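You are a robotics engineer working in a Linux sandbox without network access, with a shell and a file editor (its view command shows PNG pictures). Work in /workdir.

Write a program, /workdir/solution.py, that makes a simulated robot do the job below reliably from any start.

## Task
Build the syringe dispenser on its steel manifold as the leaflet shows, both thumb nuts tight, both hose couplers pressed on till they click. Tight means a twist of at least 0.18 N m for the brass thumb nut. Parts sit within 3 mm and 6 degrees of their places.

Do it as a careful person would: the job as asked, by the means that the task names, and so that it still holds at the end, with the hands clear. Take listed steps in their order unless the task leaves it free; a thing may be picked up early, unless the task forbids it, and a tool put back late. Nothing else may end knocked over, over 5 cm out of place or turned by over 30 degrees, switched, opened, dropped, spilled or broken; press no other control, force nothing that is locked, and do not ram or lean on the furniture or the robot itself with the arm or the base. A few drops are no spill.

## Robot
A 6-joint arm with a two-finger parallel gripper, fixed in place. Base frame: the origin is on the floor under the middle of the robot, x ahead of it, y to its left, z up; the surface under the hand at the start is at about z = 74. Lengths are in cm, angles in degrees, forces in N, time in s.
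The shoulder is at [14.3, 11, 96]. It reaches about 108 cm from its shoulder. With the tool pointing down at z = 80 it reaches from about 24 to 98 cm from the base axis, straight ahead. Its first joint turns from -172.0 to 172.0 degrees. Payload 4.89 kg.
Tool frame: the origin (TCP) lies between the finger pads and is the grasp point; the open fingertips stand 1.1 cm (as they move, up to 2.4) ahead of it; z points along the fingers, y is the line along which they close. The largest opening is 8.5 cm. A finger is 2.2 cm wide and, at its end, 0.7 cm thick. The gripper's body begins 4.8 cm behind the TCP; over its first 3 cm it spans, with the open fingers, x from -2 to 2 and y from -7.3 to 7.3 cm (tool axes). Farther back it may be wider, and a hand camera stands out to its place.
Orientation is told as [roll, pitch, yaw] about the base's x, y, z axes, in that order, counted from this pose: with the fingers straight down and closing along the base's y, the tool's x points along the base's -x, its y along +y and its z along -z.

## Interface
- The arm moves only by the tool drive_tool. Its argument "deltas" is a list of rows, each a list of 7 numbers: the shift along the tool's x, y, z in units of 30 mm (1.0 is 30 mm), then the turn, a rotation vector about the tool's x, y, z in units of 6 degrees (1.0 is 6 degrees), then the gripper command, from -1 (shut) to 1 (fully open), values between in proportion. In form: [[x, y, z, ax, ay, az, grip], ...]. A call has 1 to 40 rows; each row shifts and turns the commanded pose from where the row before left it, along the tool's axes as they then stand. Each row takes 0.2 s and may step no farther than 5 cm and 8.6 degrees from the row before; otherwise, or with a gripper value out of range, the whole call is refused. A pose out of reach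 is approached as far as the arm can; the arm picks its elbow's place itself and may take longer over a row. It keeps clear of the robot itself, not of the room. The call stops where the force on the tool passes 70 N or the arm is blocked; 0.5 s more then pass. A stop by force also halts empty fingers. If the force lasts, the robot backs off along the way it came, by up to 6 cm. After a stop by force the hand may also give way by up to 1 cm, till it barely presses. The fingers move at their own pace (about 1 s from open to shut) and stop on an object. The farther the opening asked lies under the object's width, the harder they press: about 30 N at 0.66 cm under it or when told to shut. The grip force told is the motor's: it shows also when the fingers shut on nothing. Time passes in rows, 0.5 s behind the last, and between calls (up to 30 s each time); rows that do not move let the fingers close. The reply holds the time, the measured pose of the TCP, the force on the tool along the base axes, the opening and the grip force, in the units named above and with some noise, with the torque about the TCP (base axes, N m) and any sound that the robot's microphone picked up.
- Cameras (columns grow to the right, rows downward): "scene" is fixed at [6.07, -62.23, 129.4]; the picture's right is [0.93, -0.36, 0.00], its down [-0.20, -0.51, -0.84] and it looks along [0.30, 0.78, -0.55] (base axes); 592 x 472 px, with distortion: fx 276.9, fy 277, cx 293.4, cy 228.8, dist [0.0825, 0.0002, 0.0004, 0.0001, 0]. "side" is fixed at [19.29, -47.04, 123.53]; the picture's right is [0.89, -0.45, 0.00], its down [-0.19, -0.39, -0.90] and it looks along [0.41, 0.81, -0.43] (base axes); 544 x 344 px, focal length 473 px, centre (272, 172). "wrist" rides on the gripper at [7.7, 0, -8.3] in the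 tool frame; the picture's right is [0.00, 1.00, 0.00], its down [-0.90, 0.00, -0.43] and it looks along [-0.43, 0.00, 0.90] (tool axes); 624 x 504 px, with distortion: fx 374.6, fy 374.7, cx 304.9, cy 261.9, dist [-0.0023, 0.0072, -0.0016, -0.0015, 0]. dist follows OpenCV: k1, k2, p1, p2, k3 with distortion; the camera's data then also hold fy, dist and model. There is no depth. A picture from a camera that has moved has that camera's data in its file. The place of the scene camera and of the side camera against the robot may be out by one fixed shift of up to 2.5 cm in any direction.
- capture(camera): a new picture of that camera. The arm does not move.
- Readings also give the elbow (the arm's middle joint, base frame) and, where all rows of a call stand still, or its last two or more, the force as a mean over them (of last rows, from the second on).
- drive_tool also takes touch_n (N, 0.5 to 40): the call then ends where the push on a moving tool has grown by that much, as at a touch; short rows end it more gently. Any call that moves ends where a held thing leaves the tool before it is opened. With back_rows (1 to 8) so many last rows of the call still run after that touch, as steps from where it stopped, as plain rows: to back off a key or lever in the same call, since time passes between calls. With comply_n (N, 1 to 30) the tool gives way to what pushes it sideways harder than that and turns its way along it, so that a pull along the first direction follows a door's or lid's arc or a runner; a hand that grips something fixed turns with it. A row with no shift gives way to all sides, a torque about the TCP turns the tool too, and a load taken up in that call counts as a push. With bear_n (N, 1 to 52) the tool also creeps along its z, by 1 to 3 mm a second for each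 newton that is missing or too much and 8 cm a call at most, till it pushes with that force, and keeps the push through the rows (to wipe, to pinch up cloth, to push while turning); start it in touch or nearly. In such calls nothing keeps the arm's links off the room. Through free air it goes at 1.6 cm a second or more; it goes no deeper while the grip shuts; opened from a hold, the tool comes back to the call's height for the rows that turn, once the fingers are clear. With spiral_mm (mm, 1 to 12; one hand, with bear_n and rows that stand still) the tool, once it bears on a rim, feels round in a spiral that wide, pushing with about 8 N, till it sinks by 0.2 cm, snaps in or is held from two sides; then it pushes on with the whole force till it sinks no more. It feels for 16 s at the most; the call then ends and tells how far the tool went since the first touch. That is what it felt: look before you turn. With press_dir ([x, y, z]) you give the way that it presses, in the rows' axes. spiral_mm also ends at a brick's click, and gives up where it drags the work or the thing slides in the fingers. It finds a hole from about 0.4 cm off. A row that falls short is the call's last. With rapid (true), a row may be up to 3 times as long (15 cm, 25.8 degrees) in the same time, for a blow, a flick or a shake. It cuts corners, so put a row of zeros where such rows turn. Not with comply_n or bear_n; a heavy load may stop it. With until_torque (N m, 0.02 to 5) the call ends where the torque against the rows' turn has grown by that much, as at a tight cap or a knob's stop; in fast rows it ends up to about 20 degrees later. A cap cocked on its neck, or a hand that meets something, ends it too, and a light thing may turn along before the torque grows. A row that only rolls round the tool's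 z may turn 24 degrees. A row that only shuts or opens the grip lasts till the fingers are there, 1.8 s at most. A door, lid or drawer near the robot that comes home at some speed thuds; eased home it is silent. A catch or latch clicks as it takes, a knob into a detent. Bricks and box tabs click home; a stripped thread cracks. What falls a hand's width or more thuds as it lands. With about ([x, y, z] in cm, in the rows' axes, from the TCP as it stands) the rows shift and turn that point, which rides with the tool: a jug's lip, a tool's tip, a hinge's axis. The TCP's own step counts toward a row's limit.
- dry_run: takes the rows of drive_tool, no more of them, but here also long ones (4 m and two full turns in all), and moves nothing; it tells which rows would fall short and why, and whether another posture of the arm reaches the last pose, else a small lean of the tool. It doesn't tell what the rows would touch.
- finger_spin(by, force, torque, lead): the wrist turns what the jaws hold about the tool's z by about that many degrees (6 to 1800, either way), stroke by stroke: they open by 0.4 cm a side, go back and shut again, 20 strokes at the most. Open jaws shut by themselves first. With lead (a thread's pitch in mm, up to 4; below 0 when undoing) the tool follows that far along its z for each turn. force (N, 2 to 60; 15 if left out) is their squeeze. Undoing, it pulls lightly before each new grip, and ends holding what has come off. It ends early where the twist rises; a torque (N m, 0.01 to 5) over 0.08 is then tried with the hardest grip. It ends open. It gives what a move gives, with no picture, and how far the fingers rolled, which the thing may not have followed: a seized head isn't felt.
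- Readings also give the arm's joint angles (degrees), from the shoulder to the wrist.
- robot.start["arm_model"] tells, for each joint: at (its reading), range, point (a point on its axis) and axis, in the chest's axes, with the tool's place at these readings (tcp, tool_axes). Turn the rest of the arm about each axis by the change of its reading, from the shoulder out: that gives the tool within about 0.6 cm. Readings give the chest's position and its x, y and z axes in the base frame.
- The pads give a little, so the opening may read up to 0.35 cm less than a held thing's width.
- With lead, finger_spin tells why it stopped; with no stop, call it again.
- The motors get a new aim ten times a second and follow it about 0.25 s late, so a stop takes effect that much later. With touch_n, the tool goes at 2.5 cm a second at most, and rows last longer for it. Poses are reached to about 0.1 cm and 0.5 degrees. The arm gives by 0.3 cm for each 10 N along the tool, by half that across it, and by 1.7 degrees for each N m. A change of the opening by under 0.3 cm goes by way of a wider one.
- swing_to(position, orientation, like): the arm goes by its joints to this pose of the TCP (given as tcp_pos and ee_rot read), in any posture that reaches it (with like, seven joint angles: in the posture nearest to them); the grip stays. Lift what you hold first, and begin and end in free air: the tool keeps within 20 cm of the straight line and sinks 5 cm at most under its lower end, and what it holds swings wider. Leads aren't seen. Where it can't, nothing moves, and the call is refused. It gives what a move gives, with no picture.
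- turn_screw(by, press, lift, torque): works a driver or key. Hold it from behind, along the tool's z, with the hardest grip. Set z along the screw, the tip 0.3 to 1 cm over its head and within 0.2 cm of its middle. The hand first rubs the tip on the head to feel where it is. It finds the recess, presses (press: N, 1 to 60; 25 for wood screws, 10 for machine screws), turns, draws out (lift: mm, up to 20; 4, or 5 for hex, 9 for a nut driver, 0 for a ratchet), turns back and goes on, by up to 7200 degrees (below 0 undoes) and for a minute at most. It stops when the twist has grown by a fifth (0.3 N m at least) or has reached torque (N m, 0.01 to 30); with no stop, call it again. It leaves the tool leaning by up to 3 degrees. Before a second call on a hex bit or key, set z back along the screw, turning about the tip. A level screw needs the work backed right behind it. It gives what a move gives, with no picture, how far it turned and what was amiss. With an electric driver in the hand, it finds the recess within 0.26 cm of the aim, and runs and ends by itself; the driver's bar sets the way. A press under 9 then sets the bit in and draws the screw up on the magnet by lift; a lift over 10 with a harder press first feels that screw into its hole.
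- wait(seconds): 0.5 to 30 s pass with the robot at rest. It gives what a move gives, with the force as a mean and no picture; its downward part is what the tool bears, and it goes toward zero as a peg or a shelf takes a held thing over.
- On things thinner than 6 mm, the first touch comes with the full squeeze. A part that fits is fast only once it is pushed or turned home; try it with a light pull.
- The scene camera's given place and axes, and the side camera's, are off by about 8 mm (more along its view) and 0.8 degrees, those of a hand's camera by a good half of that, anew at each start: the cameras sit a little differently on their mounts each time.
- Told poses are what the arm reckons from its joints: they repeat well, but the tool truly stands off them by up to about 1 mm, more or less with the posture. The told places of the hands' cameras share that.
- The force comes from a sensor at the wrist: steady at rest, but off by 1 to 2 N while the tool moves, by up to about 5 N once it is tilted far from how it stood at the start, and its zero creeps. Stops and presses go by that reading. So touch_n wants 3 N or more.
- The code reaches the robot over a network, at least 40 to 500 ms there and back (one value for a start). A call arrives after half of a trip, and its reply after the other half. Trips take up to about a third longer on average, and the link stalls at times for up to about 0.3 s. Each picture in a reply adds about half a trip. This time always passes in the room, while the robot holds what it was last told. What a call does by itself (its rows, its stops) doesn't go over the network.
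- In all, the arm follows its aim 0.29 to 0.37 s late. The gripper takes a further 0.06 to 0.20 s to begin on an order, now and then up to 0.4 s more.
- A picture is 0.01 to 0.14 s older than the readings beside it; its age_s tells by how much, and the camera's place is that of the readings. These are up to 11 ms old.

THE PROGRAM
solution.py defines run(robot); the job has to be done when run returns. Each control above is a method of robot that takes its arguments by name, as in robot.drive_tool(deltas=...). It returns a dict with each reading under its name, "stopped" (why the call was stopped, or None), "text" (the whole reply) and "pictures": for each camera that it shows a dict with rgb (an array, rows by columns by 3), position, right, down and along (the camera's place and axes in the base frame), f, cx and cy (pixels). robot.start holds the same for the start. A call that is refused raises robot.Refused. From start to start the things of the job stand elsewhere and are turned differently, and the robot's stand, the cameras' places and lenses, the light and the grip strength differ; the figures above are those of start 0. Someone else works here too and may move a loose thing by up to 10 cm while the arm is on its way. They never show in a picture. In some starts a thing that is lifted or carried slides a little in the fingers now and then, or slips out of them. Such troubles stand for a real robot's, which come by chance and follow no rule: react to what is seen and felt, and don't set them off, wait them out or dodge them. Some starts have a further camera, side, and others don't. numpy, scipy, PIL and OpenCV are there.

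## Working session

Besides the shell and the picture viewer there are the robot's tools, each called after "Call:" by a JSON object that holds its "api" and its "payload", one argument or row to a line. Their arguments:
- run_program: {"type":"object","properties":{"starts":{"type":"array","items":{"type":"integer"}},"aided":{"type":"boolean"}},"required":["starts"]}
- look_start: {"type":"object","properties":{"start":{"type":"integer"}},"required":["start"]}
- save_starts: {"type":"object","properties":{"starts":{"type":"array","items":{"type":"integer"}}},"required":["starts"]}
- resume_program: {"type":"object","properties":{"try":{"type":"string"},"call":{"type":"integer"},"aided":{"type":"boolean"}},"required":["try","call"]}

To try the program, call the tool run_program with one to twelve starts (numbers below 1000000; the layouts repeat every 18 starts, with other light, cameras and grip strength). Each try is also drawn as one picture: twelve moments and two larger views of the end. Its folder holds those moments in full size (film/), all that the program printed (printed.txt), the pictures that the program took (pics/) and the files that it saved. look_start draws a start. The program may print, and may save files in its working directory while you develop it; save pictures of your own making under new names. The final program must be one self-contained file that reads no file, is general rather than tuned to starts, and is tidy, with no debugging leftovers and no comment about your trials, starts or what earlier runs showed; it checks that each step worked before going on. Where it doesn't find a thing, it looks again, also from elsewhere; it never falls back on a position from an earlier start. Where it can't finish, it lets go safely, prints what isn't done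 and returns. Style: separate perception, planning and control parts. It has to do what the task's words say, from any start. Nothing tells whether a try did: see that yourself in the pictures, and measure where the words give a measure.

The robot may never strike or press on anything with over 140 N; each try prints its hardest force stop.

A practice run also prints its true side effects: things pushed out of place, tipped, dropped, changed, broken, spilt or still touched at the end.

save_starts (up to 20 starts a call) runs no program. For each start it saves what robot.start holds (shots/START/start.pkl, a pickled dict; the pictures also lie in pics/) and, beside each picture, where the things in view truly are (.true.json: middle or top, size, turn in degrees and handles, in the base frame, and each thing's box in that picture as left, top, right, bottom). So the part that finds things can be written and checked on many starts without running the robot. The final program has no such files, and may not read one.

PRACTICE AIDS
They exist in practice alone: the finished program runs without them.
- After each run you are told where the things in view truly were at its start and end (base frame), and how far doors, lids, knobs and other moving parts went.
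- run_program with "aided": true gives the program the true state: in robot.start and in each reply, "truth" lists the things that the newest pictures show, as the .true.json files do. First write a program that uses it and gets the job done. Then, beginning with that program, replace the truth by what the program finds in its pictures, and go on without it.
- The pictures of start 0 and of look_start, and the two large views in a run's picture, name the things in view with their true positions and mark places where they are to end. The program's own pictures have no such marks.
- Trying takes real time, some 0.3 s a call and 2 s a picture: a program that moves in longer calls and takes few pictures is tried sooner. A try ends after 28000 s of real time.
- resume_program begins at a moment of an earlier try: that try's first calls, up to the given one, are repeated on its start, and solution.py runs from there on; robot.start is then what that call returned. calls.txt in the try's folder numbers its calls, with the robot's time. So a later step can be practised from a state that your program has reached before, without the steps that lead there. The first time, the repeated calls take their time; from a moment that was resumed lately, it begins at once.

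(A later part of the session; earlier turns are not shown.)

```bash
cd /workdir && cat dev/src/30_planning.py dev/src/40_control.py
```

```text
# ======================================================================================
# Planning
# ======================================================================================

TRAVEL = 14.5      # height over the table that clears all things but the leaflet
CARRY = 4.0        # height at which a part is carried over the open table, so that it can't fall far
LOOK = 9.0         # least height of the fingertips over the table before a part has been looked at
PLAY = 0.7         # how much wider than a part the fingers open where room is short

# The width of each part between the fingers, and the height of the fingertips over its foot.
GRIPS = {RING: (1.9, 0.25), BARREL: (1.8, 3.2), SLEEVE: (1.6, 3.8), PLUNGER: (1.6, 4.2), NUT: (2.6, 0.45),
         PLATE: (3.2, -0.4), BAR: (2.2, -0.2), **{kind: (1.6, 0.45) for kind in COUPLERS.values()}}


@dataclass(eq=False)
class Seat:
    """Where a part belongs: its foot in the manifold's frame, and how far it slides on to get there."""
    kind: Kind
    place: tuple
    depth: float


def leaflet_steps():
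    """The seats of all parts, step by step."""
    return [("couplers", [Seat(COUPLERS[colour], (x, y, DECK), 1.0) for colour, (x, y) in PORTS.items()]),
            ("seal rings", [Seat(RING, (x, ROW, DECK), 2.0) for x in SPIGOTS]),
            ("barrels", [Seat(BARREL, (x, ROW, 3.6), 1.0) for x in SPIGOTS]),
            ("spacer sleeves", [Seat(SLEEVE, (x, ROW, DECK), 8.6) for x in STUDS]),
            ("clamp plate", [Seat(PLATE, (0, ROW, 9.2), 2.0)]),
            ("thumb nuts", [Seat(NUT, (x, ROW, 9.8), 1.4) for x in STUDS]),
            ("plungers", [Seat(PLUNGER, (x, ROW, 5.9), 4.0) for x in SPIGOTS]),
            ("drive bar", [Seat(BAR, (0, ROW, 11.3), 1.3)])]


def pointing_down(position, heading=0.0):
    return Pose(position, turn(Z * heading) @ FINGERS_DOWN)


def lean_and_heading(pose):
    """A tool's orientation as a turn about the vertical, followed by a lean (a rotation vector)."""
    lean = turn_onto(-Z, pose.R[:, 2])
    return turn_of(lean), turn_of(lean.T @ pose.R @ FINGERS_DOWN)[2]


def between(start, end, swing=0.0, step=4.5):
    """Poses from start to end, close enough for one row each; the heading turns by about 'swing'."""
    (lean0, heading0), (lean1, heading1) = lean_and_heading(start), lean_and_heading(end)
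    swing += (heading1 - heading0 - swing + 180) % 360 - 180
    count = int(np.ceil(max(np.linalg.norm(end.p - start.p) / step, (abs(swing) + np.linalg.norm(lean1 - lean0)) / 8, 1)))
    return [Pose(start.p + t * (end.p - start.p), turn(lean0 + t * (lean1 - lean0)) @ turn(Z * (heading0 + t * swing)) @ FINGERS_DOWN)
            for t in np.arange(1, count + 1) / count]


def pinch(point, heading, lean, width):
    """The tool's pose, leaning about its closing line, at which the pads come down as far as the point."""
    R = pointing_down(point, heading).R @ turn(Y * lean)
    corner_z = fingertip(width) - 0.37
    p = point - R @ (0.73 * np.clip(-2 * R[2, 0], -1, 1), 0, corner_z)
    p[2] = point[2] + 0.37 - R[2] @ (0.73 * np.sign(-R[2, 0]), 0, corner_z)
    return Pose(p, R)


def heading_of(direction):
    return np.degrees(np.arctan2(direction[1], direction[0]))


def upright_grasps(part, table):
    """Sets of grasps, the most wanted first: from straight above, then leaning more and more to reach farther."""
    width, bite = GRIPS[part.kind]
    point = np.r_[part.pose.p[:2], max(part.pose.p[2] + bite, table + 0.15)]
    headings = range(0, 360, 10) if part.kind.round else heading_of(part.pose.R[:, 0]) + np.array([0, 180])
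    for lean in (0, 10, 20, 30, 40):
        tools = [pinch(point, heading, signed, width) for heading in headings for signed in {-lean, lean}]
        yield [tool for tool in tools if abs(tool.R[:2, 2] @ unit(point[:2])) >= 0.7 * np.sin(np.radians(lean)) - 1e-6]


def fallen_grasps(part, table):
    """Sets of grasps: aslant, so that a quarter turn brings it nearer to upright; failing that, any that moves it."""
    width, body = GRIPS[part.kind][0], max(part.kind.solids, key=lambda solid: solid.r)
    length = body.z1 - body.z0

    def grasps(pose, headings, leans, insets):
        points = [pose.apply(Z * (body.z1 - inset)) for inset in insets]
        return [pinch(np.r_[point[:2], max(point[2] - 0.8, table + 0.12)], heading, lean, width)
                for point in points for heading in headings for lean in leans]

    if part.axis[2] < -0.9:
        headings, insets = range(0, 360, 10), [length / 2]
        yield grasps(part.pose, headings, [55], insets)
    else:
        poses = [part.pose] + [part.reversed()] * part.kind.reversible
        lean, insets = 55 if body.z1 < 3 else 47, [0.15] if length < 2 else [0.28 * length, 0.4 * length]
        yield [tool for pose in poses for tool in grasps(pose, [heading_of(pose.R[:, 2])], [lean], insets)]
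        headings = heading_of(part.axis) + np.array([0, 180])
        insets = length * np.array([0.5] if length < 2 else [0.5, 0.3, 0.7, 0.15, 0.85])
    for leans in ([0], [-15, 15], [-30, 30], [-40, 40]):
        yield grasps(part.pose, headings, leans, insets)


def grasps_of(part, table):
    return (upright_grasps if is_upright(part) or not part.kind.round else fallen_grasps)(part, table)


def swing_of(held):
    """The lean of the tool at which the held part is upright."""
    return np.degrees(np.arctan2(held.axis[0], -held.axis[2]))


def squared(pose, kind):
    """The pose in the tool frame that a part takes as the flat pads close on it."""
    R = turn_onto(pose.R[:, 2], pose.R[:, 2] * (1, 0, 1)) @ pose.R
    if not kind.round:
        R = turn_onto(R[:, 1], Y * np.sign(R[1, 1])) @ R
    middle = pose.apply(kind.middle) * (1, 0, 1)
    return Pose(middle - R @ kind.middle, R)


def spheres_in(box, radius):
    """Spheres (x, y, z, r) that line a box."""
    radius = min(radius, (box.high - box.low).min() / 2)
    centres = lattice(*(np.linspace(a + radius, b - radius, int(np.ceil((b - a) / (2 * radius) - 1e-6)))
                        for a, b in zip(box.low, box.high)))
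    centres = centres[box.distance(centres) > -1.01 * radius]
    return np.c_[centres, np.full(len(centres), radius)]


@functools.lru_cache(maxsize=None)
def hand_spheres(gap):
    boxes = [*hand(gap).kind.solids, CAMERA_BODY]
    return np.vstack([spheres_in(box, 0.25 if box.high[2] > -1.0 else 0.5 if box.high[2] > -5.0 else 1.0) for box in boxes])


def body_spheres(gap, held=None):
    """The hand and what it holds as spheres in the tool frame."""
    spheres = hand_spheres(round(gap, 1))
    if held is None:
        return spheres
    kind = held.kind
    load = spheres_in(Box(*zip(kind.hull.min(0), kind.hull.max(0))), 0.8)
    return np.vstack([spheres, np.c_[held.pose.apply(load[:, :3]), load[:, 3]]])


def hang(tool, gap, held=None):
    """How far the lowest point of the hand and its load lies under the TCP."""
    spheres = body_spheres(gap, held)
    return float(np.max(spheres[:, 3] - spheres[:, :3] @ tool.R[2]))


def clearance(centres, radii, things):
    """For each set of spheres, the least distance from any of the things (3 cm at most)."""
    least = np.full(centres.shape[:-1], 3.0)
    radii = np.broadcast_to(radii, least.shape)
    for thing in things:
        near = np.linalg.norm(centres - thing.middle, axis=-1) < thing.kind.radius + radii + 3.0
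        if near.any():
            least[near] = np.minimum(least[near], thing.distance(centres[near]) - radii[near])
    return least.min(-1)


def hand_room(tools, spheres, things):
    return clearance(np.array([tool.apply(spheres[:, :3]) for tool in tools]), spheres[:, 3], things)


class Linkage:
    """The arm's joints, after the model that the robot tells."""

    def __init__(self, start):
        model, chest = start["arm_model"], Pose(start["chest position"], np.array(start["chest axes"]).T)
        self.moving = np.flatnonzero(np.any(model["axis"], axis=1))
        self.rest, self.limits = (np.array(model[key])[self.moving] for key in ("at", "range"))
        self.points = chest.apply(np.array(model["point"])[self.moving])
        self.axes = unit(np.array(model["axis"])[self.moving] @ chest.R.T)
        self.tool = chest @ Pose(model["tcp"], Rotation.from_matrix(np.array(model["tool_axes"]).T).as_matrix())

    def forward(self, joints):
        """The tool's pose, and a point and the axis of each joint."""
        pose, points, axes = Pose(), [], []
        for point, axis, R in zip(self.points, self.axes, turn(self.axes * (joints - self.rest)[:, None])):
            points.append(pose.apply(point))
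            axes.append(pose.R @ axis)
            pose = pose @ Pose(point - R @ point, R)
        return pose @ self.tool, np.array(points), np.array(axes)

    def solve(self, goal):
        """The joint angles for a pose in the arm's usual posture; None if it is out of reach or near a limit."""
        joints = self.rest.copy()
        joints[0] += np.degrees(np.arctan2(*goal.p[1::-1]) - np.arctan2(*self.tool.p[1::-1]))
        joints[5] += joints[0] - self.rest[0] - lean_and_heading(goal)[1] + lean_and_heading(self.tool)[1]
        for _ in range(14):
            tool, points, axes = self.forward(joints)
            error = np.r_[goal.p - tool.p, turn_of(goal.R @ tool.R.T)]
            if abs(error).max() < 0.05:
                joints[5] = (joints[5] + 180) % 360 - 180
                margin = np.minimum(joints - self.limits[:, 0], self.limits[:, 1] - joints)
                return joints if margin.min() > 5 and joints[2] > 18 and abs(joints[4]) > 20 else None
            slopes = np.vstack([np.radians(np.cross(axes, tool.p - points)).T, axes.T])
            step = np.linalg.solve(slopes.T @ slopes + 1e-4 * np.eye(6), slopes.T @ error)
            joints += step * min(1.0, 20 / abs(step).max())
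        return None

    def link_points(self, joints):
        """Points along the forearm and the wrist."""
        tool, points, _ = self.forward(joints)
        chain = [*points[2:5], tool.apply(-24.2 * Z), tool.apply(-17.0 * Z)]
        return np.vstack([np.linspace(a, b, 6) for a, b in zip(chain, chain[1:])])


@dataclass
class Stance:
    """A pose of the hand at a part, the opening it has there, and the room left round it."""
    tool: Pose
    gap: float
    room: float = 0.0


class Planner:
    LINK_RADIUS = 6.0

    def __init__(self, scene, linkage):
        self.scene, self.linkage = scene, linkage

    def arm_fits(self, tool):
        joints = self.linkage.solve(tool)
        if joints is None:
            return False
        points = self.linkage.link_points(joints)
        return (points[:, 2].min() > self.scene.level + self.LINK_RADIUS + 1.0
                and clearance(points[None], self.LINK_RADIUS, self.scene.things())[0] > 0.5)

    def room(self, tools, gap, ignore, held=None):
        """The least clearance on the way down to each of the poses."""
        spheres, things = body_spheres(gap, held), self.scene.things(ignore)
        return np.min([hand_room([tool.shifted(rise * Z) for tool in tools], spheres, things) for rise in (0, 1.5, 4)], axis=0)

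    def choose(self, tools, gaps, ignore, now, held=None):
        """The stance with the most room that the arm can come down into; ties go to the shortest turn."""
        spheres = body_spheres(gaps[0])
        tools = [tool for tool in tools
                 if (tool.apply(spheres[:, :3])[:, 2] - 2 * spheres[:, 3]).min() > self.scene.level - 0.35]
        options = []
        for gap in gaps if tools else ():
            for tool, room in zip(tools, self.room(tools, gap, ignore, held)):
                worth = min(room, 0.9) + 0.4 * gap - np.linalg.norm(turn_of(tool.R @ now.R.T)) / 900
                options.append((worth, Stance(tool, gap, room)))
        unfit = set()
        for _, stance in sorted(options, key=lambda option: -option[0]):
            up = (self.scene.level + TRAVEL + 4 - stance.tool.p[2]) * Z
            if stance.tool not in unfit and self.arm_fits(stance.tool.shifted(up)) and self.arm_fits(stance.tool):
                return stance
            unfit.add(stance.tool)
        return None

    def grasp(self, part, now, ignore=()):
        width, best = GRIPS[part.kind][0], None
        for tools in grasps_of(part, self.scene.level):
            stance = self.choose(tools, (width + 2 * PLAY, width + PLAY), [part, *ignore], now)
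            if stance and (best is None or stance.room > best.room + 0.15):
                best = stance
            if best and best.room > 0.2:
                break
        return best

    def placing(self, held, goal, now):
        """How to stand so that the held part comes to the goal; a round part may have any heading."""
        headings = range(0, 360, 10) if held.kind.round else (0, 180)
        tools = [goal @ Pose(R=turn(Z * heading)) @ held.pose.inverse() for heading in headings]
        return self.choose(tools, (GRIPS[held.kind][0] + PLAY,), (), now)

    def free_spots(self, near):
        """Places on the table, within easy reach and with room all round, nearest first."""
        spots = near * (1, 1, 0) + lattice(np.arange(-44, 31, 2), np.arange(-50, 51, 2), self.scene.level)
        spots = np.array([spot for spot in spots if self.scene.inland(spot) > 7 and 45 < np.hypot(*spot[:2]) < 84])
        around = np.vstack([circle(4.5, 0.5), circle(6.0, 6.0), circle(1.5, 0.5, 4)])
        room = clearance(spots[:, None] + around, 0.0, self.scene.things())
        return spots[np.argsort(np.linalg.norm(spots - near, axis=1) - 10 * room)][:120:6]

    def has_best_grasp(self, part, now):
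        stance = self.choose(next(grasps_of(part, self.scene.level)), (GRIPS[part.kind][0] + 2 * PLAY,), (), now)
        return stance is not None and stance.room > 0.8

    def putting_down(self, held, now):
        """A stance that puts the held part on a free place, as near to upright as its grasp allows,
        and so that there is room for the grasp that turns it further."""
        gap, swing = GRIPS[held.kind][0] + 2.0, swing_of(held)
        tilts = [tilt for tilt in (0, 90, -90, 180, -180) if abs(swing + tilt) < 57 and (tilt or held.kind is not PLUNGER)]
        for tilt, spot in itertools.product(tilts, self.free_spots(now.p)):
            tools = [pointing_down(spot, heading) @ Pose(R=turn(Y * (swing + tilt))) for heading in range(0, 360, 20)]
            tools = [tool.shifted(hang(tool, gap, held) * Z - tool.R @ held.middle * (1, 1, 0)) for tool in tools]
            if tilt:
                tools = [tool for tool in tools if self.has_best_grasp(self.laid_down(held.kind, tool @ held.pose), now)]
            stance = self.choose(tools, (gap,), (), now, held)
            if stance and stance.room > 0.8:
                return stance
        return None

    def laid_down(self, kind, pose):
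        """A part that was let go at a pose just over the table."""
        return Thing(kind, pose.shifted((self.scene.level - pose.apply(kind.hull)[:, 2].min()) * Z))

    def viewpoints(self, point):
        """Poses that show a point from three sides, as close as there is room and reach."""
        outward, poses = unit(point * (1, 1, 0)), []
        places = [(*(point - back * outward)[:2], max(self.scene.level + height, point[2] + 9))
                  for back, height in ((0, 12), (0, 17), (5, 12), (5, 17), (10, 18), (15, 20), (20, 24))]
        for heading in heading_of(point) + np.array([-110, 0, 110]):
            tools = [pointing_down(place, heading) for place in places]
            poses += [tool for tool, room in zip(tools, self.room(tools, OPEN, ())) if room > 2 and self.arm_fits(tool)][:1]
        return poses

    def heights(self, track, floor, gap, held):
        """For each pose of a track, the height at which the hand and its load pass well clear of all things."""
        spheres, things = body_spheres(gap, held), self.scene.things()
        heights = np.array([self.scene.level + floor + hang(pose, gap, held) for pose in track])
        tight = np.ones(len(track), bool)
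        while tight.any():
            lifted = [Pose((*pose.p[:2], z), pose.R) for pose, z in itertools.compress(zip(track, heights), tight)]
            tight[tight] = hand_room(lifted, spheres, things) < 1.8
            heights += 1.0 * tight
        return heights

    def route(self, start, joints, goal, gap, held):
        """Poses that lead up, across and down to the goal, no higher than need be; None if there is no way."""
        target = self.linkage.solve(goal)
        if target is None:
            return None
        swing = (target[0] - target[5]) - (joints[0] - joints[5])
        straight = [start, *between(start, Pose((*goal.p[:2], start.p[2]), goal.R), swing, 3.0)]
        index = np.arange(len(straight))
        for inward in (0, 12, 24):
            bow = np.sin(np.pi * index / index[-1]) * min(inward, 0.7 * index[-1])
            track = [pose.shifted(-depth * unit(pose.p * (1, 1, 0))) for pose, depth in zip(straight, bow)]
            heights = self.heights(track, CARRY if held else TRAVEL, gap, held)
            heights = np.max([heights, np.r_[heights[1:], goal.p[2]], np.r_[start.p[2], heights[:-1]]], axis=0)
            heights = (heights - 2.8 * abs(index - index[:, None])).max(1)
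            up, *across = [Pose((*pose.p[:2], z), pose.R) for pose, z in zip(track, heights)]
            if all(map(self.arm_fits, across[:0:-2])):
                legs = (between(start, up, step=3.5) if up.p[2] > start.p[2] + 0.05 else [], across,
                        between(across[-1], goal, step=3.0) if across[-1].p[2] > goal.p[2] + 0.05 else [])
                return [pose for leg in legs if leg for pose in (*leg, leg[-1])][:-1]
        return None
# ======================================================================================
# Control
# ======================================================================================

class Mishap(Exception):
    """A step went wrong in a way that a new look and a new attempt may mend."""


class Misfit(Mishap):
    """The held part did not go onto its seat."""


class Arm:
    """Moves are reckoned from the measured pose, so that small errors don't add up."""

    def __init__(self, robot):
        self.robot, self.reading = robot, robot.start
        self.linkage = Linkage(robot.start)
        self.grip = 1.0
        self.held = None
        self.sounds = []
        self.camera = Camera(robot.start["pictures"]["wrist"], self.pose)

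    @property
    def pose(self):
        R = Rotation.from_euler("xyz", self.reading["ee_rot"], degrees=True).as_matrix()
        return Pose(self.reading["tcp_pos"], R @ FINGERS_DOWN)

    @property
    def up(self):
        """The upward direction in the tool frame."""
        return self.pose.R[2]

    @property
    def gap(self):
        return float(np.clip(self.reading["finger_gap"], 0, OPEN))

    @property
    def force(self):
        return np.array(self.reading["force"])

    @property
    def joints(self):
        return np.array(self.reading["joint angles"])[self.linkage.moving]

    @property
    def load(self):
        """The pose of the held part in the base frame."""
        return self.pose @ self.held.pose

    def call(self, control, **arguments):
        try:
            self.reading = control(**arguments)
        except self.robot.Refused as refusal:
            raise Mishap(f"the robot refused a move ({refusal})") from refusal
        self.sounds += re.findall(r"\w+", str(self.reading.get("heard") or ""))

    def look(self):
        picture = self.robot.capture(camera="wrist")["pictures"]["wrist"]
        return View(picture, self.camera, self.gap, self.held)

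    def set_gap(self, gap):
        """Takes effect with the next rows."""
        self.grip = float(np.clip(2 * gap / OPEN - 1, -1, 1))

    def follow(self, poses, **options):
        """Drives through the poses, one row each; returns why it was stopped, if it was."""
        steps = [a.inverse() @ b for a, b in zip([self.pose, *poses], poses)]
        rows = [[*map(float, step.p / 3), *map(float, turn_of(step.R) / 6), self.grip] for step in steps]
        for first in range(0, len(rows), 40):
            self.call(self.robot.drive_tool, deltas=rows[first:first + 40], **options)
            if self.held and self.gap < 0.3:
                name, self.held = self.held.kind.name, None
                raise Mishap(f"the {name} is not in the fingers")
            if self.reading["stopped"]:
                break
        return self.reading["stopped"]

    def move(self, goal, step=3.0, **options):
        return self.follow(between(self.pose, goal, step=step), **options)

    def shift(self, by, step=3.0, **options):
        return self.move(self.pose.shifted(by), step, **options)

    def stay(self, rows=1, **options):
        return self.follow([self.pose] * rows, **options)

    def home_in(self, goal, heights):
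        """Comes down on a pose in short legs, each of which mends the error left by the one before."""
        for height in heights:
            if self.move(goal.shifted(height * Z), 0.5, touch_n=5):
                return False
        return True

    def feel_down(self, distance, step=0.15, touch=4.0):
        """Goes down until something is touched; returns whether it was."""
        return bool(self.shift(-distance * Z, step, touch_n=touch))

    def bear_down(self, force, rows=5, **options):
        return self.stay(rows, bear_n=force, press_dir=[float(v) for v in -self.up], **options)

    def ease_off(self, free_force):
        """Rises until the tool barely presses."""
        for _ in range(3):
            push = self.force[2] - free_force[2]
            if push > 4.0:
                self.shift(0.03 * (push - 2.0) * Z, 0.3)

    def holds_fast(self, free_force):
        """Pulls lightly on what the fingers hold, then relaxes; returns whether it stayed."""
        start = self.pose.p[2]
        for _ in range(12):
            if self.force[2] - free_force[2] < -2.0 or self.pose.p[2] > start + 0.15:
                break
            self.shift(0.05 * Z)
        return self.pose.p[2] < start + 0.15

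    def spin(self, torque, lead):
        """Turns a nut on for a while, and ends open; returns whether it came up against that torque."""
        self.call(self.robot.finger_spin, by=1800, force=20, torque=torque, lead=lead)
        self.set_gap(self.gap)
        return "rose to the torque" in (self.reading["stopped"] or "")

    def clasp(self):
        self.set_gap(0)
        self.stay()

    def let_go(self, gap):
        self.held = None
        self.set_gap(gap)
        self.stay()
```

```bash
cd /workdir && cat dev/src/50_job.py
```

```text
# ======================================================================================
# Job
# ======================================================================================

class Unfinished(Exception):
    """The job cannot be carried on."""


class Job:
    ATTEMPTS = 7
    TWIST = 0.25       # asked of the thumb nuts, with a margin over the 0.18 N m that count as tight
    PITCH = 0.8        # of the studs, in mm

    def __init__(self, robot):
        self.arm = Arm(robot)
        self.scene = Scene()
        self.planner = Planner(self.scene, self.arm.linkage)
        self.seated = {}
        self.examined = set()
        self.just_surveyed = False

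    # ---- Looking ----

    def travel(self, goal):
        arm = self.arm
        route = self.planner.route(arm.pose, arm.joints, goal, max(arm.gap, OPEN * (arm.grip + 1) / 2), arm.held)
        if route is None or arm.follow(route):
            raise Mishap("the hand did not get where it was sent")

    def rise(self, height=TRAVEL):
        """Goes straight up until hand and load are that high over the table."""
        arm = self.arm
        arm.shift(max(0.0, self.scene.level + height + hang(arm.pose, arm.gap, arm.held) - arm.pose.p[2]) * Z, 1.5)

    def tour(self, poses, farthest=83.0):
        """Pictures from all the poses that the arm can reach, drawn in to that distance from its base."""
        views = []
        if self.arm.held is None:
            self.arm.set_gap(OPEN)
        for pose in poses:
            pose = pose.shifted(min(0.0, farthest - np.hypot(*pose.p[:2])) * unit(pose.p * (1, 1, 0)))
            if self.planner.arm_fits(pose):
                self.travel(pose)
                views.append(self.arm.look())
        return views

    def get_bearings(self):
        """Finds the manifold from high up, measures the camera's pose on it, and surveys the table."""
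        arm, scene = self.arm, self.scene
        arm.shift((TABLE + 44 - arm.pose.p[2]) * Z)
        side = 1 if arm.pose.p[1] > 0 else -1
        views = []
        for x, ys in ((46, (45, 15, -15, -45)), (60, (-60, -30, 0, 30, 60)), (30, (60, 30, -30, -60))):
            views += self.tour([pointing_down((x, side * y, TABLE + 46)) for y in ys])
            arm.camera.table_tint = table_tint(views)
            calibrate_on_fingers(arm.camera, views)
            if scene.get_bearings(views):
                break
        else:
            raise Mishap("the manifold was not found")
        over = scene.manifold.pose.p + 20 * Z
        outward = heading_of(over) - 10
        close = self.tour([pointing_down(over + (-6, 0, 12))] + [pointing_down(over, outward + h) for h in (-100, 0, 100)])
        if calibrate_on_manifold(arm.camera, close, scene.manifold) < 0.5:
            raise Mishap("the close views of the manifold don't agree")
        scene.level = scene.manifold.pose.p[2]
        self.survey(close)

    def survey(self, views=(), seat=None, variant=0):
        """Finds all things anew, also on and over that seat. Each variant looks from other places."""
        centre = self.scene.manifold.pose.p + 34 * Z + (0, -7, 7)[variant % 3] * (X + Y)
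        offsets = [(-18, y, 0) for y in (-27, 0, 25, 48)] + [(0, y, 0) for y in (46, 23, -3, -28)]
        views = [*views, *self.tour([pointing_down(centre + offset) for offset in offsets])]
        self.scene.survey(views, self.arm.held, seat)
        self.just_surveyed = True

    # ---- Fetching ----

    def choose_part(self, kind):
        """The part of a kind that is easiest to take, with its grasp."""
        options = []
        for part in self.scene.loose:
            if part.kind is kind:
                stance = self.planner.grasp(part, self.arm.pose)
                ease = (min(stance.room, 0.5) if stance else -9) - 0.2 * (not is_upright(part))
                in_the_way = self.scene.manifold.distance(part.middle) < 4
                options.append((ease + in_the_way - np.linalg.norm(part.middle - self.arm.pose.p) / 1000, part, stance))
        if not options:
            raise Mishap(f"no {kind.name} was found")
        return max(options, key=lambda option: option[0])[1:]

    def blocker_of(self, part):
        """The loose thing that has to go before a part can be taken."""
        near = [other for other in self.scene.loose if other is not part and other.kind.round
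                and np.linalg.norm(other.middle - part.middle) < 9]
        options = []
        for other in near:
            freed, own = self.planner.grasp(part, self.arm.pose, [other]), self.planner.grasp(other, self.arm.pose)
            if freed and own:
                options.append((min(freed.room, 0.5) + min(own.room, 0.3) + 0.01 * other.middle[2], other))
        return max(options, key=lambda option: option[0])[1] if options else None

    def fetch(self, kind):
        """Ends with a part of that kind upright in the hand. What is in the way is put aside, what lies is stood up."""
        for _ in range(12):
            part, stance = self.choose_part(kind)
            if stance is None or stance.room < 0.15 or self.scene.is_pinned(part):
                part = self.blocker_of(part) or part
            stance = self.come_over(part)
            if stance is None:
                self.examine(part)
                continue
            self.pick(part, stance)
            if part.kind is kind and abs(swing_of(self.arm.held)) < {NUT: 2.5, PLUNGER: 55}.get(kind, 12):
                return
            self.put_down()
        raise Mishap(f"no {kind.name} could be got at")

    def check_ground(self, part, view):
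        if not self.just_surveyed and self.scene.has_strangers(view, part.middle, 7.0):
            raise Mishap(f"something new may stand near the {part.kind.name}")

    def examine(self, part):
        """Finds out from three sides how a part lies."""
        views = self.tour(self.planner.viewpoints(part.middle), np.inf)
        if not views or not self.scene.refind(part, views):
            raise Mishap(f"the {part.kind.name} is not where it was")
        self.check_ground(part, views[-1])
        self.examined.add(part)

    def come_over(self, part):
        """Brings the hand over a part; returns the stance that takes it, or None if one look leaves a doubt."""
        arm, scene = self.arm, self.scene
        stance, known = self.planner.grasp(part, arm.pose), part in self.examined
        if not known and not (stance and is_upright(part)):
            return None
        if stance is None:
            raise Mishap(f"the {part.kind.name} is out of reach")
        clear = max(scene.level + LOOK, part.pose.apply(part.kind.hull)[:, 2].max() + 2.5)
        rise = (clear + hang(stance.tool, stance.gap) - stance.tool.p[2]) * Z
        arm.set_gap(stance.gap if known else OPEN)
        self.travel(stance.tool.shifted(rise))
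        if not known:
            view, seen, others = arm.look(), Thing(part.kind, part.pose), scene.things([part])
            if locate_resting(seen, [view], 0.8, others) < 0.65 or visibility(seen, view, others) < 0.5:
                return None
            stance.tool, part.pose = seen.pose @ part.pose.inverse() @ stance.tool, seen.pose
            self.check_ground(part, view)
            arm.set_gap(stance.gap)
            arm.move(stance.tool.shifted(rise))
        return stance

    def pick(self, part, stance):
        arm, scene = self.arm, self.scene
        if self.planner.room([stance.tool], stance.gap, [part])[0] < -0.1:
            raise Mishap(f"there is no room to take the {part.kind.name}")
        self.just_surveyed = False
        if not arm.home_in(stance.tool, (0.8, 0.0)) and arm.pose.p[2] > stance.tool.p[2] + 0.25:
            raise Mishap(f"the fingers met something at the {part.kind.name}")
        arm.clasp()
        scene.loose.remove(part)
        if part.kind.reversible and part.axis @ arm.pose.R[:, 2] > 0:
            part.pose = part.reversed()
        if abs(arm.gap - GRIPS[part.kind][0]) < 0.45:
            arm.held = Thing(part.kind, squared(arm.pose.inverse() @ part.pose, part.kind), riding=True)
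        if arm.held is None or track_in_hand(arm.held, arm.look(), unit(np.cross(Y, arm.up))) < 0.3:
            arm.let_go(stance.gap)
            raise Mishap(f"the fingers did not close on the {part.kind.name}")
        arm.shift((3.2 if part.kind is PLUNGER else 1.8) * Z, 0.6)

    def put_down(self):
        """Puts the held part on a free place, from where it is easy to take."""
        arm, held = self.arm, self.arm.held
        stance = self.planner.putting_down(held, arm.pose)
        if stance is None:
            raise Mishap(f"there is no place to put the {held.kind.name} down")
        self.travel(stance.tool.shifted(CARRY * Z))
        free_force = arm.force
        goal = stance.tool @ held.pose
        track_in_hand(held, arm.look(), arm.up)
        tool = goal @ held.pose.inverse()
        arm.move(tool.shifted((self.scene.level + hang(tool, arm.gap, held) + 0.9 - tool.p[2]) * Z), 0.6)
        arm.feel_down(2.0, 0.1, 3.0)
        arm.ease_off(free_force)
        self.scene.loose.append(self.planner.laid_down(held.kind, Pose(arm.load.p, goal.R)))
        arm.let_go(stance.gap)
        arm.shift(-4 * arm.pose.R[:, 2], 1.0)

    # ---- Mounting ----

    def aim(self, goal):
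        """The tool's pose, turned as little as may be, that brings the held part to the goal."""
        load = self.arm.load
        if self.arm.held.kind.round:
            R = turn_onto(load.R[:, 2], Z) @ load.R
        else:
            R = goal.R @ turn(Z * (180 if goal.R[:, 0] @ load.R[:, 0] < 0 else 0))
        return Pose(goal.p, R) @ self.arm.held.pose.inverse()

    def left(self, goal):
        """How far the held part has still to go down."""
        return self.arm.load.p[2] - goal.p[2]

    def sight(self, seat, shift):
        """Looks at the held part and at the manifold; returns the pose that the part is to have."""
        view = self.arm.look()
        if track_in_hand(self.arm.held, view, self.arm.up) < 0.3:
            raise Mishap(f"the {seat.kind.name} is not made out in the hand")
        if self.scene.refit_manifold(view, shift) < 0.45:
            raise Mishap("the manifold is not where it was")
        return self.scene.sight_seat(seat, view)

    def mount(self, seat):
        arm = self.arm
        stance = self.planner.placing(arm.held, self.scene.seat_pose(seat), arm.pose)
        if stance is None or stance.room < -0.1:
            raise Mishap(f"there is no room to put the {seat.kind.name} on")
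        self.travel(stance.tool.shifted((TRAVEL - seat.place[2]) * Z))
        goal = self.sight(seat, 0.5)
        if seat.place[2] + seat.depth < 10:
            arm.move(self.aim(goal.shifted((seat.depth + 1.8) * Z)), 1.5, touch_n=8)
            goal = self.sight(seat, 0.15)
        free_force = arm.force
        arm.home_in(self.aim(goal.shifted(seat.depth * Z)), (1.2, 0.7, 0.35))
        self.enter(seat, goal)
        if seat.kind is NUT:
            self.screw_on(goal)
        elif seat.kind in COUPLERS.values():
            self.press_home(seat, goal, free_force)
        else:
            self.slide_on(seat, goal)
            arm.ease_off(free_force)
        arm.let_go(stance.gap)
        self.rise()
        self.confirm(seat)

    def enter(self, seat, goal):
        """Brings the held part past the rim of what it goes onto or into."""
        arm = self.arm

        def on_rim():
            return arm.feel_down(self.left(goal) - seat.depth + 0.55) and self.left(goal) > seat.depth - 0.35

        if not on_rim():
            return
        if seat.kind is not PLUNGER:
            arm.bear_down(9, spiral_mm=3)
            if self.left(goal) > seat.depth - 0.25:
                raise Misfit(f"the {seat.kind.name} did not find its way on")
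            return
        # Dragging its tip over the rim would swing the plunger in the fingers, so it pecks instead.
        for offset in (*circle(0.2, 0, 4), *circle(0.42, 0, 8)):
            arm.shift(0.5 * Z, 0.5)
            arm.home_in(self.aim(goal.shifted(seat.depth * Z + offset)), (0.4,))
            if not on_rim():
                return
        raise Misfit("the plunger did not find its barrel")

    def slide_on(self, seat, goal):
        arm = self.arm
        if self.left(goal) > 1.2:
            arm.feel_down(self.left(goal) - 0.8, 0.4, 6.0)
        arm.feel_down(max(self.left(goal), 0) + 0.5)
        if self.left(goal) > 0.25:
            arm.bear_down(12, spiral_mm=2)
            if self.left(goal) > 0.3:
                raise Misfit(f"the {seat.kind.name} stopped {self.left(goal):.1f} cm short of its seat")

    def press_home(self, seat, goal, free_force):
        """Presses a coupler on, gently enough that it doesn't slide in the fingers, and tries it with a pull."""
        arm = self.arm
        for force in (8, 10, 13):
            arm.feel_down(max(self.left(goal), 0) + 0.4, 0.1)
            arm.bear_down(force, 4)
            arm.ease_off(free_force)
            if self.left(goal) < 0.3 and arm.holds_fast(free_force) and arm.sounds[-1:] != ["pop"]:
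                return
        raise Misfit(f"the {seat.kind.name} did not click on")

    def screw_on(self, goal):
        """Runs a nut down its stud and tightens it."""
        arm = self.arm
        arm.feel_down(max(self.left(goal), 0) + 0.3, 0.1)
        if self.left(goal) > 0.9:
            raise Misfit("the thumb nut did not go down to the thread")
        width, bite = GRIPS[NUT]
        lowest = goal.p[2] + bite + fingertip(width)
        arm.let_go(width + PLAY)
        arm.move(Pose((*arm.pose.p[:2], lowest + 0.5), arm.pose.R), 0.3, touch_n=4)
        for twist in [self.TWIST] * 5 + [0.22] * 4:
            if arm.spin(twist, self.PITCH):
                return
            if arm.pose.p[2] < lowest + 0.1:
                arm.shift(0.25 * Z)
        raise Unfinished("a thumb nut did not come tight")

    def confirm(self, seat):
        """Looks whether the part sits on its seat, from a second side if need be."""
        arm, scene = self.arm, self.scene
        arm.set_gap(5.5)
        arm.stay()
        part = scene.part_on(seat, [arm.look()])
        if part is None:
            part = scene.part_on(seat, self.tour(self.round_manifold()))
        if part is None:
            raise Mishap(f"the {seat.kind.name} is not seen on its seat")
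        self.book(seat, part)

    def book(self, seat, part):
        self.scene.built.append(part)
        self.seated[seat] = part

    def round_manifold(self):
        """Poses that show the manifold from two sides."""
        over = self.scene.manifold.pose.p + 23 * Z
        return [pointing_down(over, heading_of(over) + h) for h in (-80, 60)]

    # ---- The whole ----

    def recover(self, seat, attempt):
        """Takes stock after a mishap: what fell may even have fallen into its place."""
        arm, scene = self.arm, self.scene
        spot = arm.pose.p
        self.rise()
        near = self.tour([pointing_down((*spot[:2], TABLE + 27), heading_of(spot) + h) for h in (-100, 100)])
        self.survey(near, seat, attempt // 2)
        if arm.held is None and seat.kind not in (NUT, *COUPLERS.values()):
            goal = scene.seat_pose(seat)
            for part in scene.loose:
                if part.kind is seat.kind and is_upright(part) and np.linalg.norm(part.pose.p - goal.p) < 0.3:
                    scene.loose.remove(part)
                    self.book(seat, Thing(seat.kind, goal))
                    break
        elif arm.held and (arm.held.kind is not seat.kind or seat.kind is not PLUNGER):
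            self.put_down()

    def fit(self, seat):
        """Gets a part onto its seat. A misfit is tried once more as it is held; anything else calls for a new survey."""
        trouble, misfits = None, 0
        for attempt in range(self.ATTEMPTS):
            try:
                if isinstance(trouble, Misfit) and misfits % 2:
                    self.rise()
                elif trouble:
                    self.recover(seat, attempt)
                if seat not in self.seated:
                    if self.arm.held is None:
                        self.fetch(seat.kind)
                    self.mount(seat)
                return
            except Mishap as mishap:
                print(f"Trying again: {mishap}.")
                trouble, misfits = mishap, misfits + isinstance(mishap, Misfit)
        raise Unfinished(f"the {seat.kind.name} could not be put on")

    def begin(self):
        for _ in range(3):
            try:
                return self.get_bearings()
            except Mishap as mishap:
                print(f"Trying again: {mishap}.")
                self.scene.fixtures.clear()
        raise Unfinished("the manifold could not be located")

    def inspect(self):
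        """The names of the built parts that are in plain view but no longer on their seats."""
        views = self.tour(self.round_manifold())
        others = self.scene.things()
        return [seat.kind.name for seat, part in self.seated.items()
                if max(visibility(part, view, others) for view in views) > 0.7 and self.scene.part_on(seat, views, [part]) is None]

    def let_go_safely(self):
        """Sets down what is held, if need be where it is, and takes the hand away."""
        arm = self.arm
        for step in (self.put_down, lambda: arm.feel_down(40, 0.5) and arm.let_go(arm.gap + 2 * PLAY)):
            with contextlib.suppress(Mishap):
                if arm.held:
                    step()
        self.rise(22.0)

    def run(self):
        steps = leaflet_steps()
        try:
            self.begin()
            for _, seats in steps:
                for seat in seats:
                    self.fit(seat)
            amiss = self.inspect()
            print(f"Not seen in place at the end: {', '.join(amiss)}." if amiss else "The dispenser is built.")
        except (Unfinished, Mishap) as reason:
            undone = [name for name, seats in steps if any(seat not in self.seated for seat in seats)]
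            print(f"Stopped: {reason}. Not done: {', '.join(undone) or 'the last look'}.")
            self.let_go_safely()


def run(robot):
    Job(robot).run()
```

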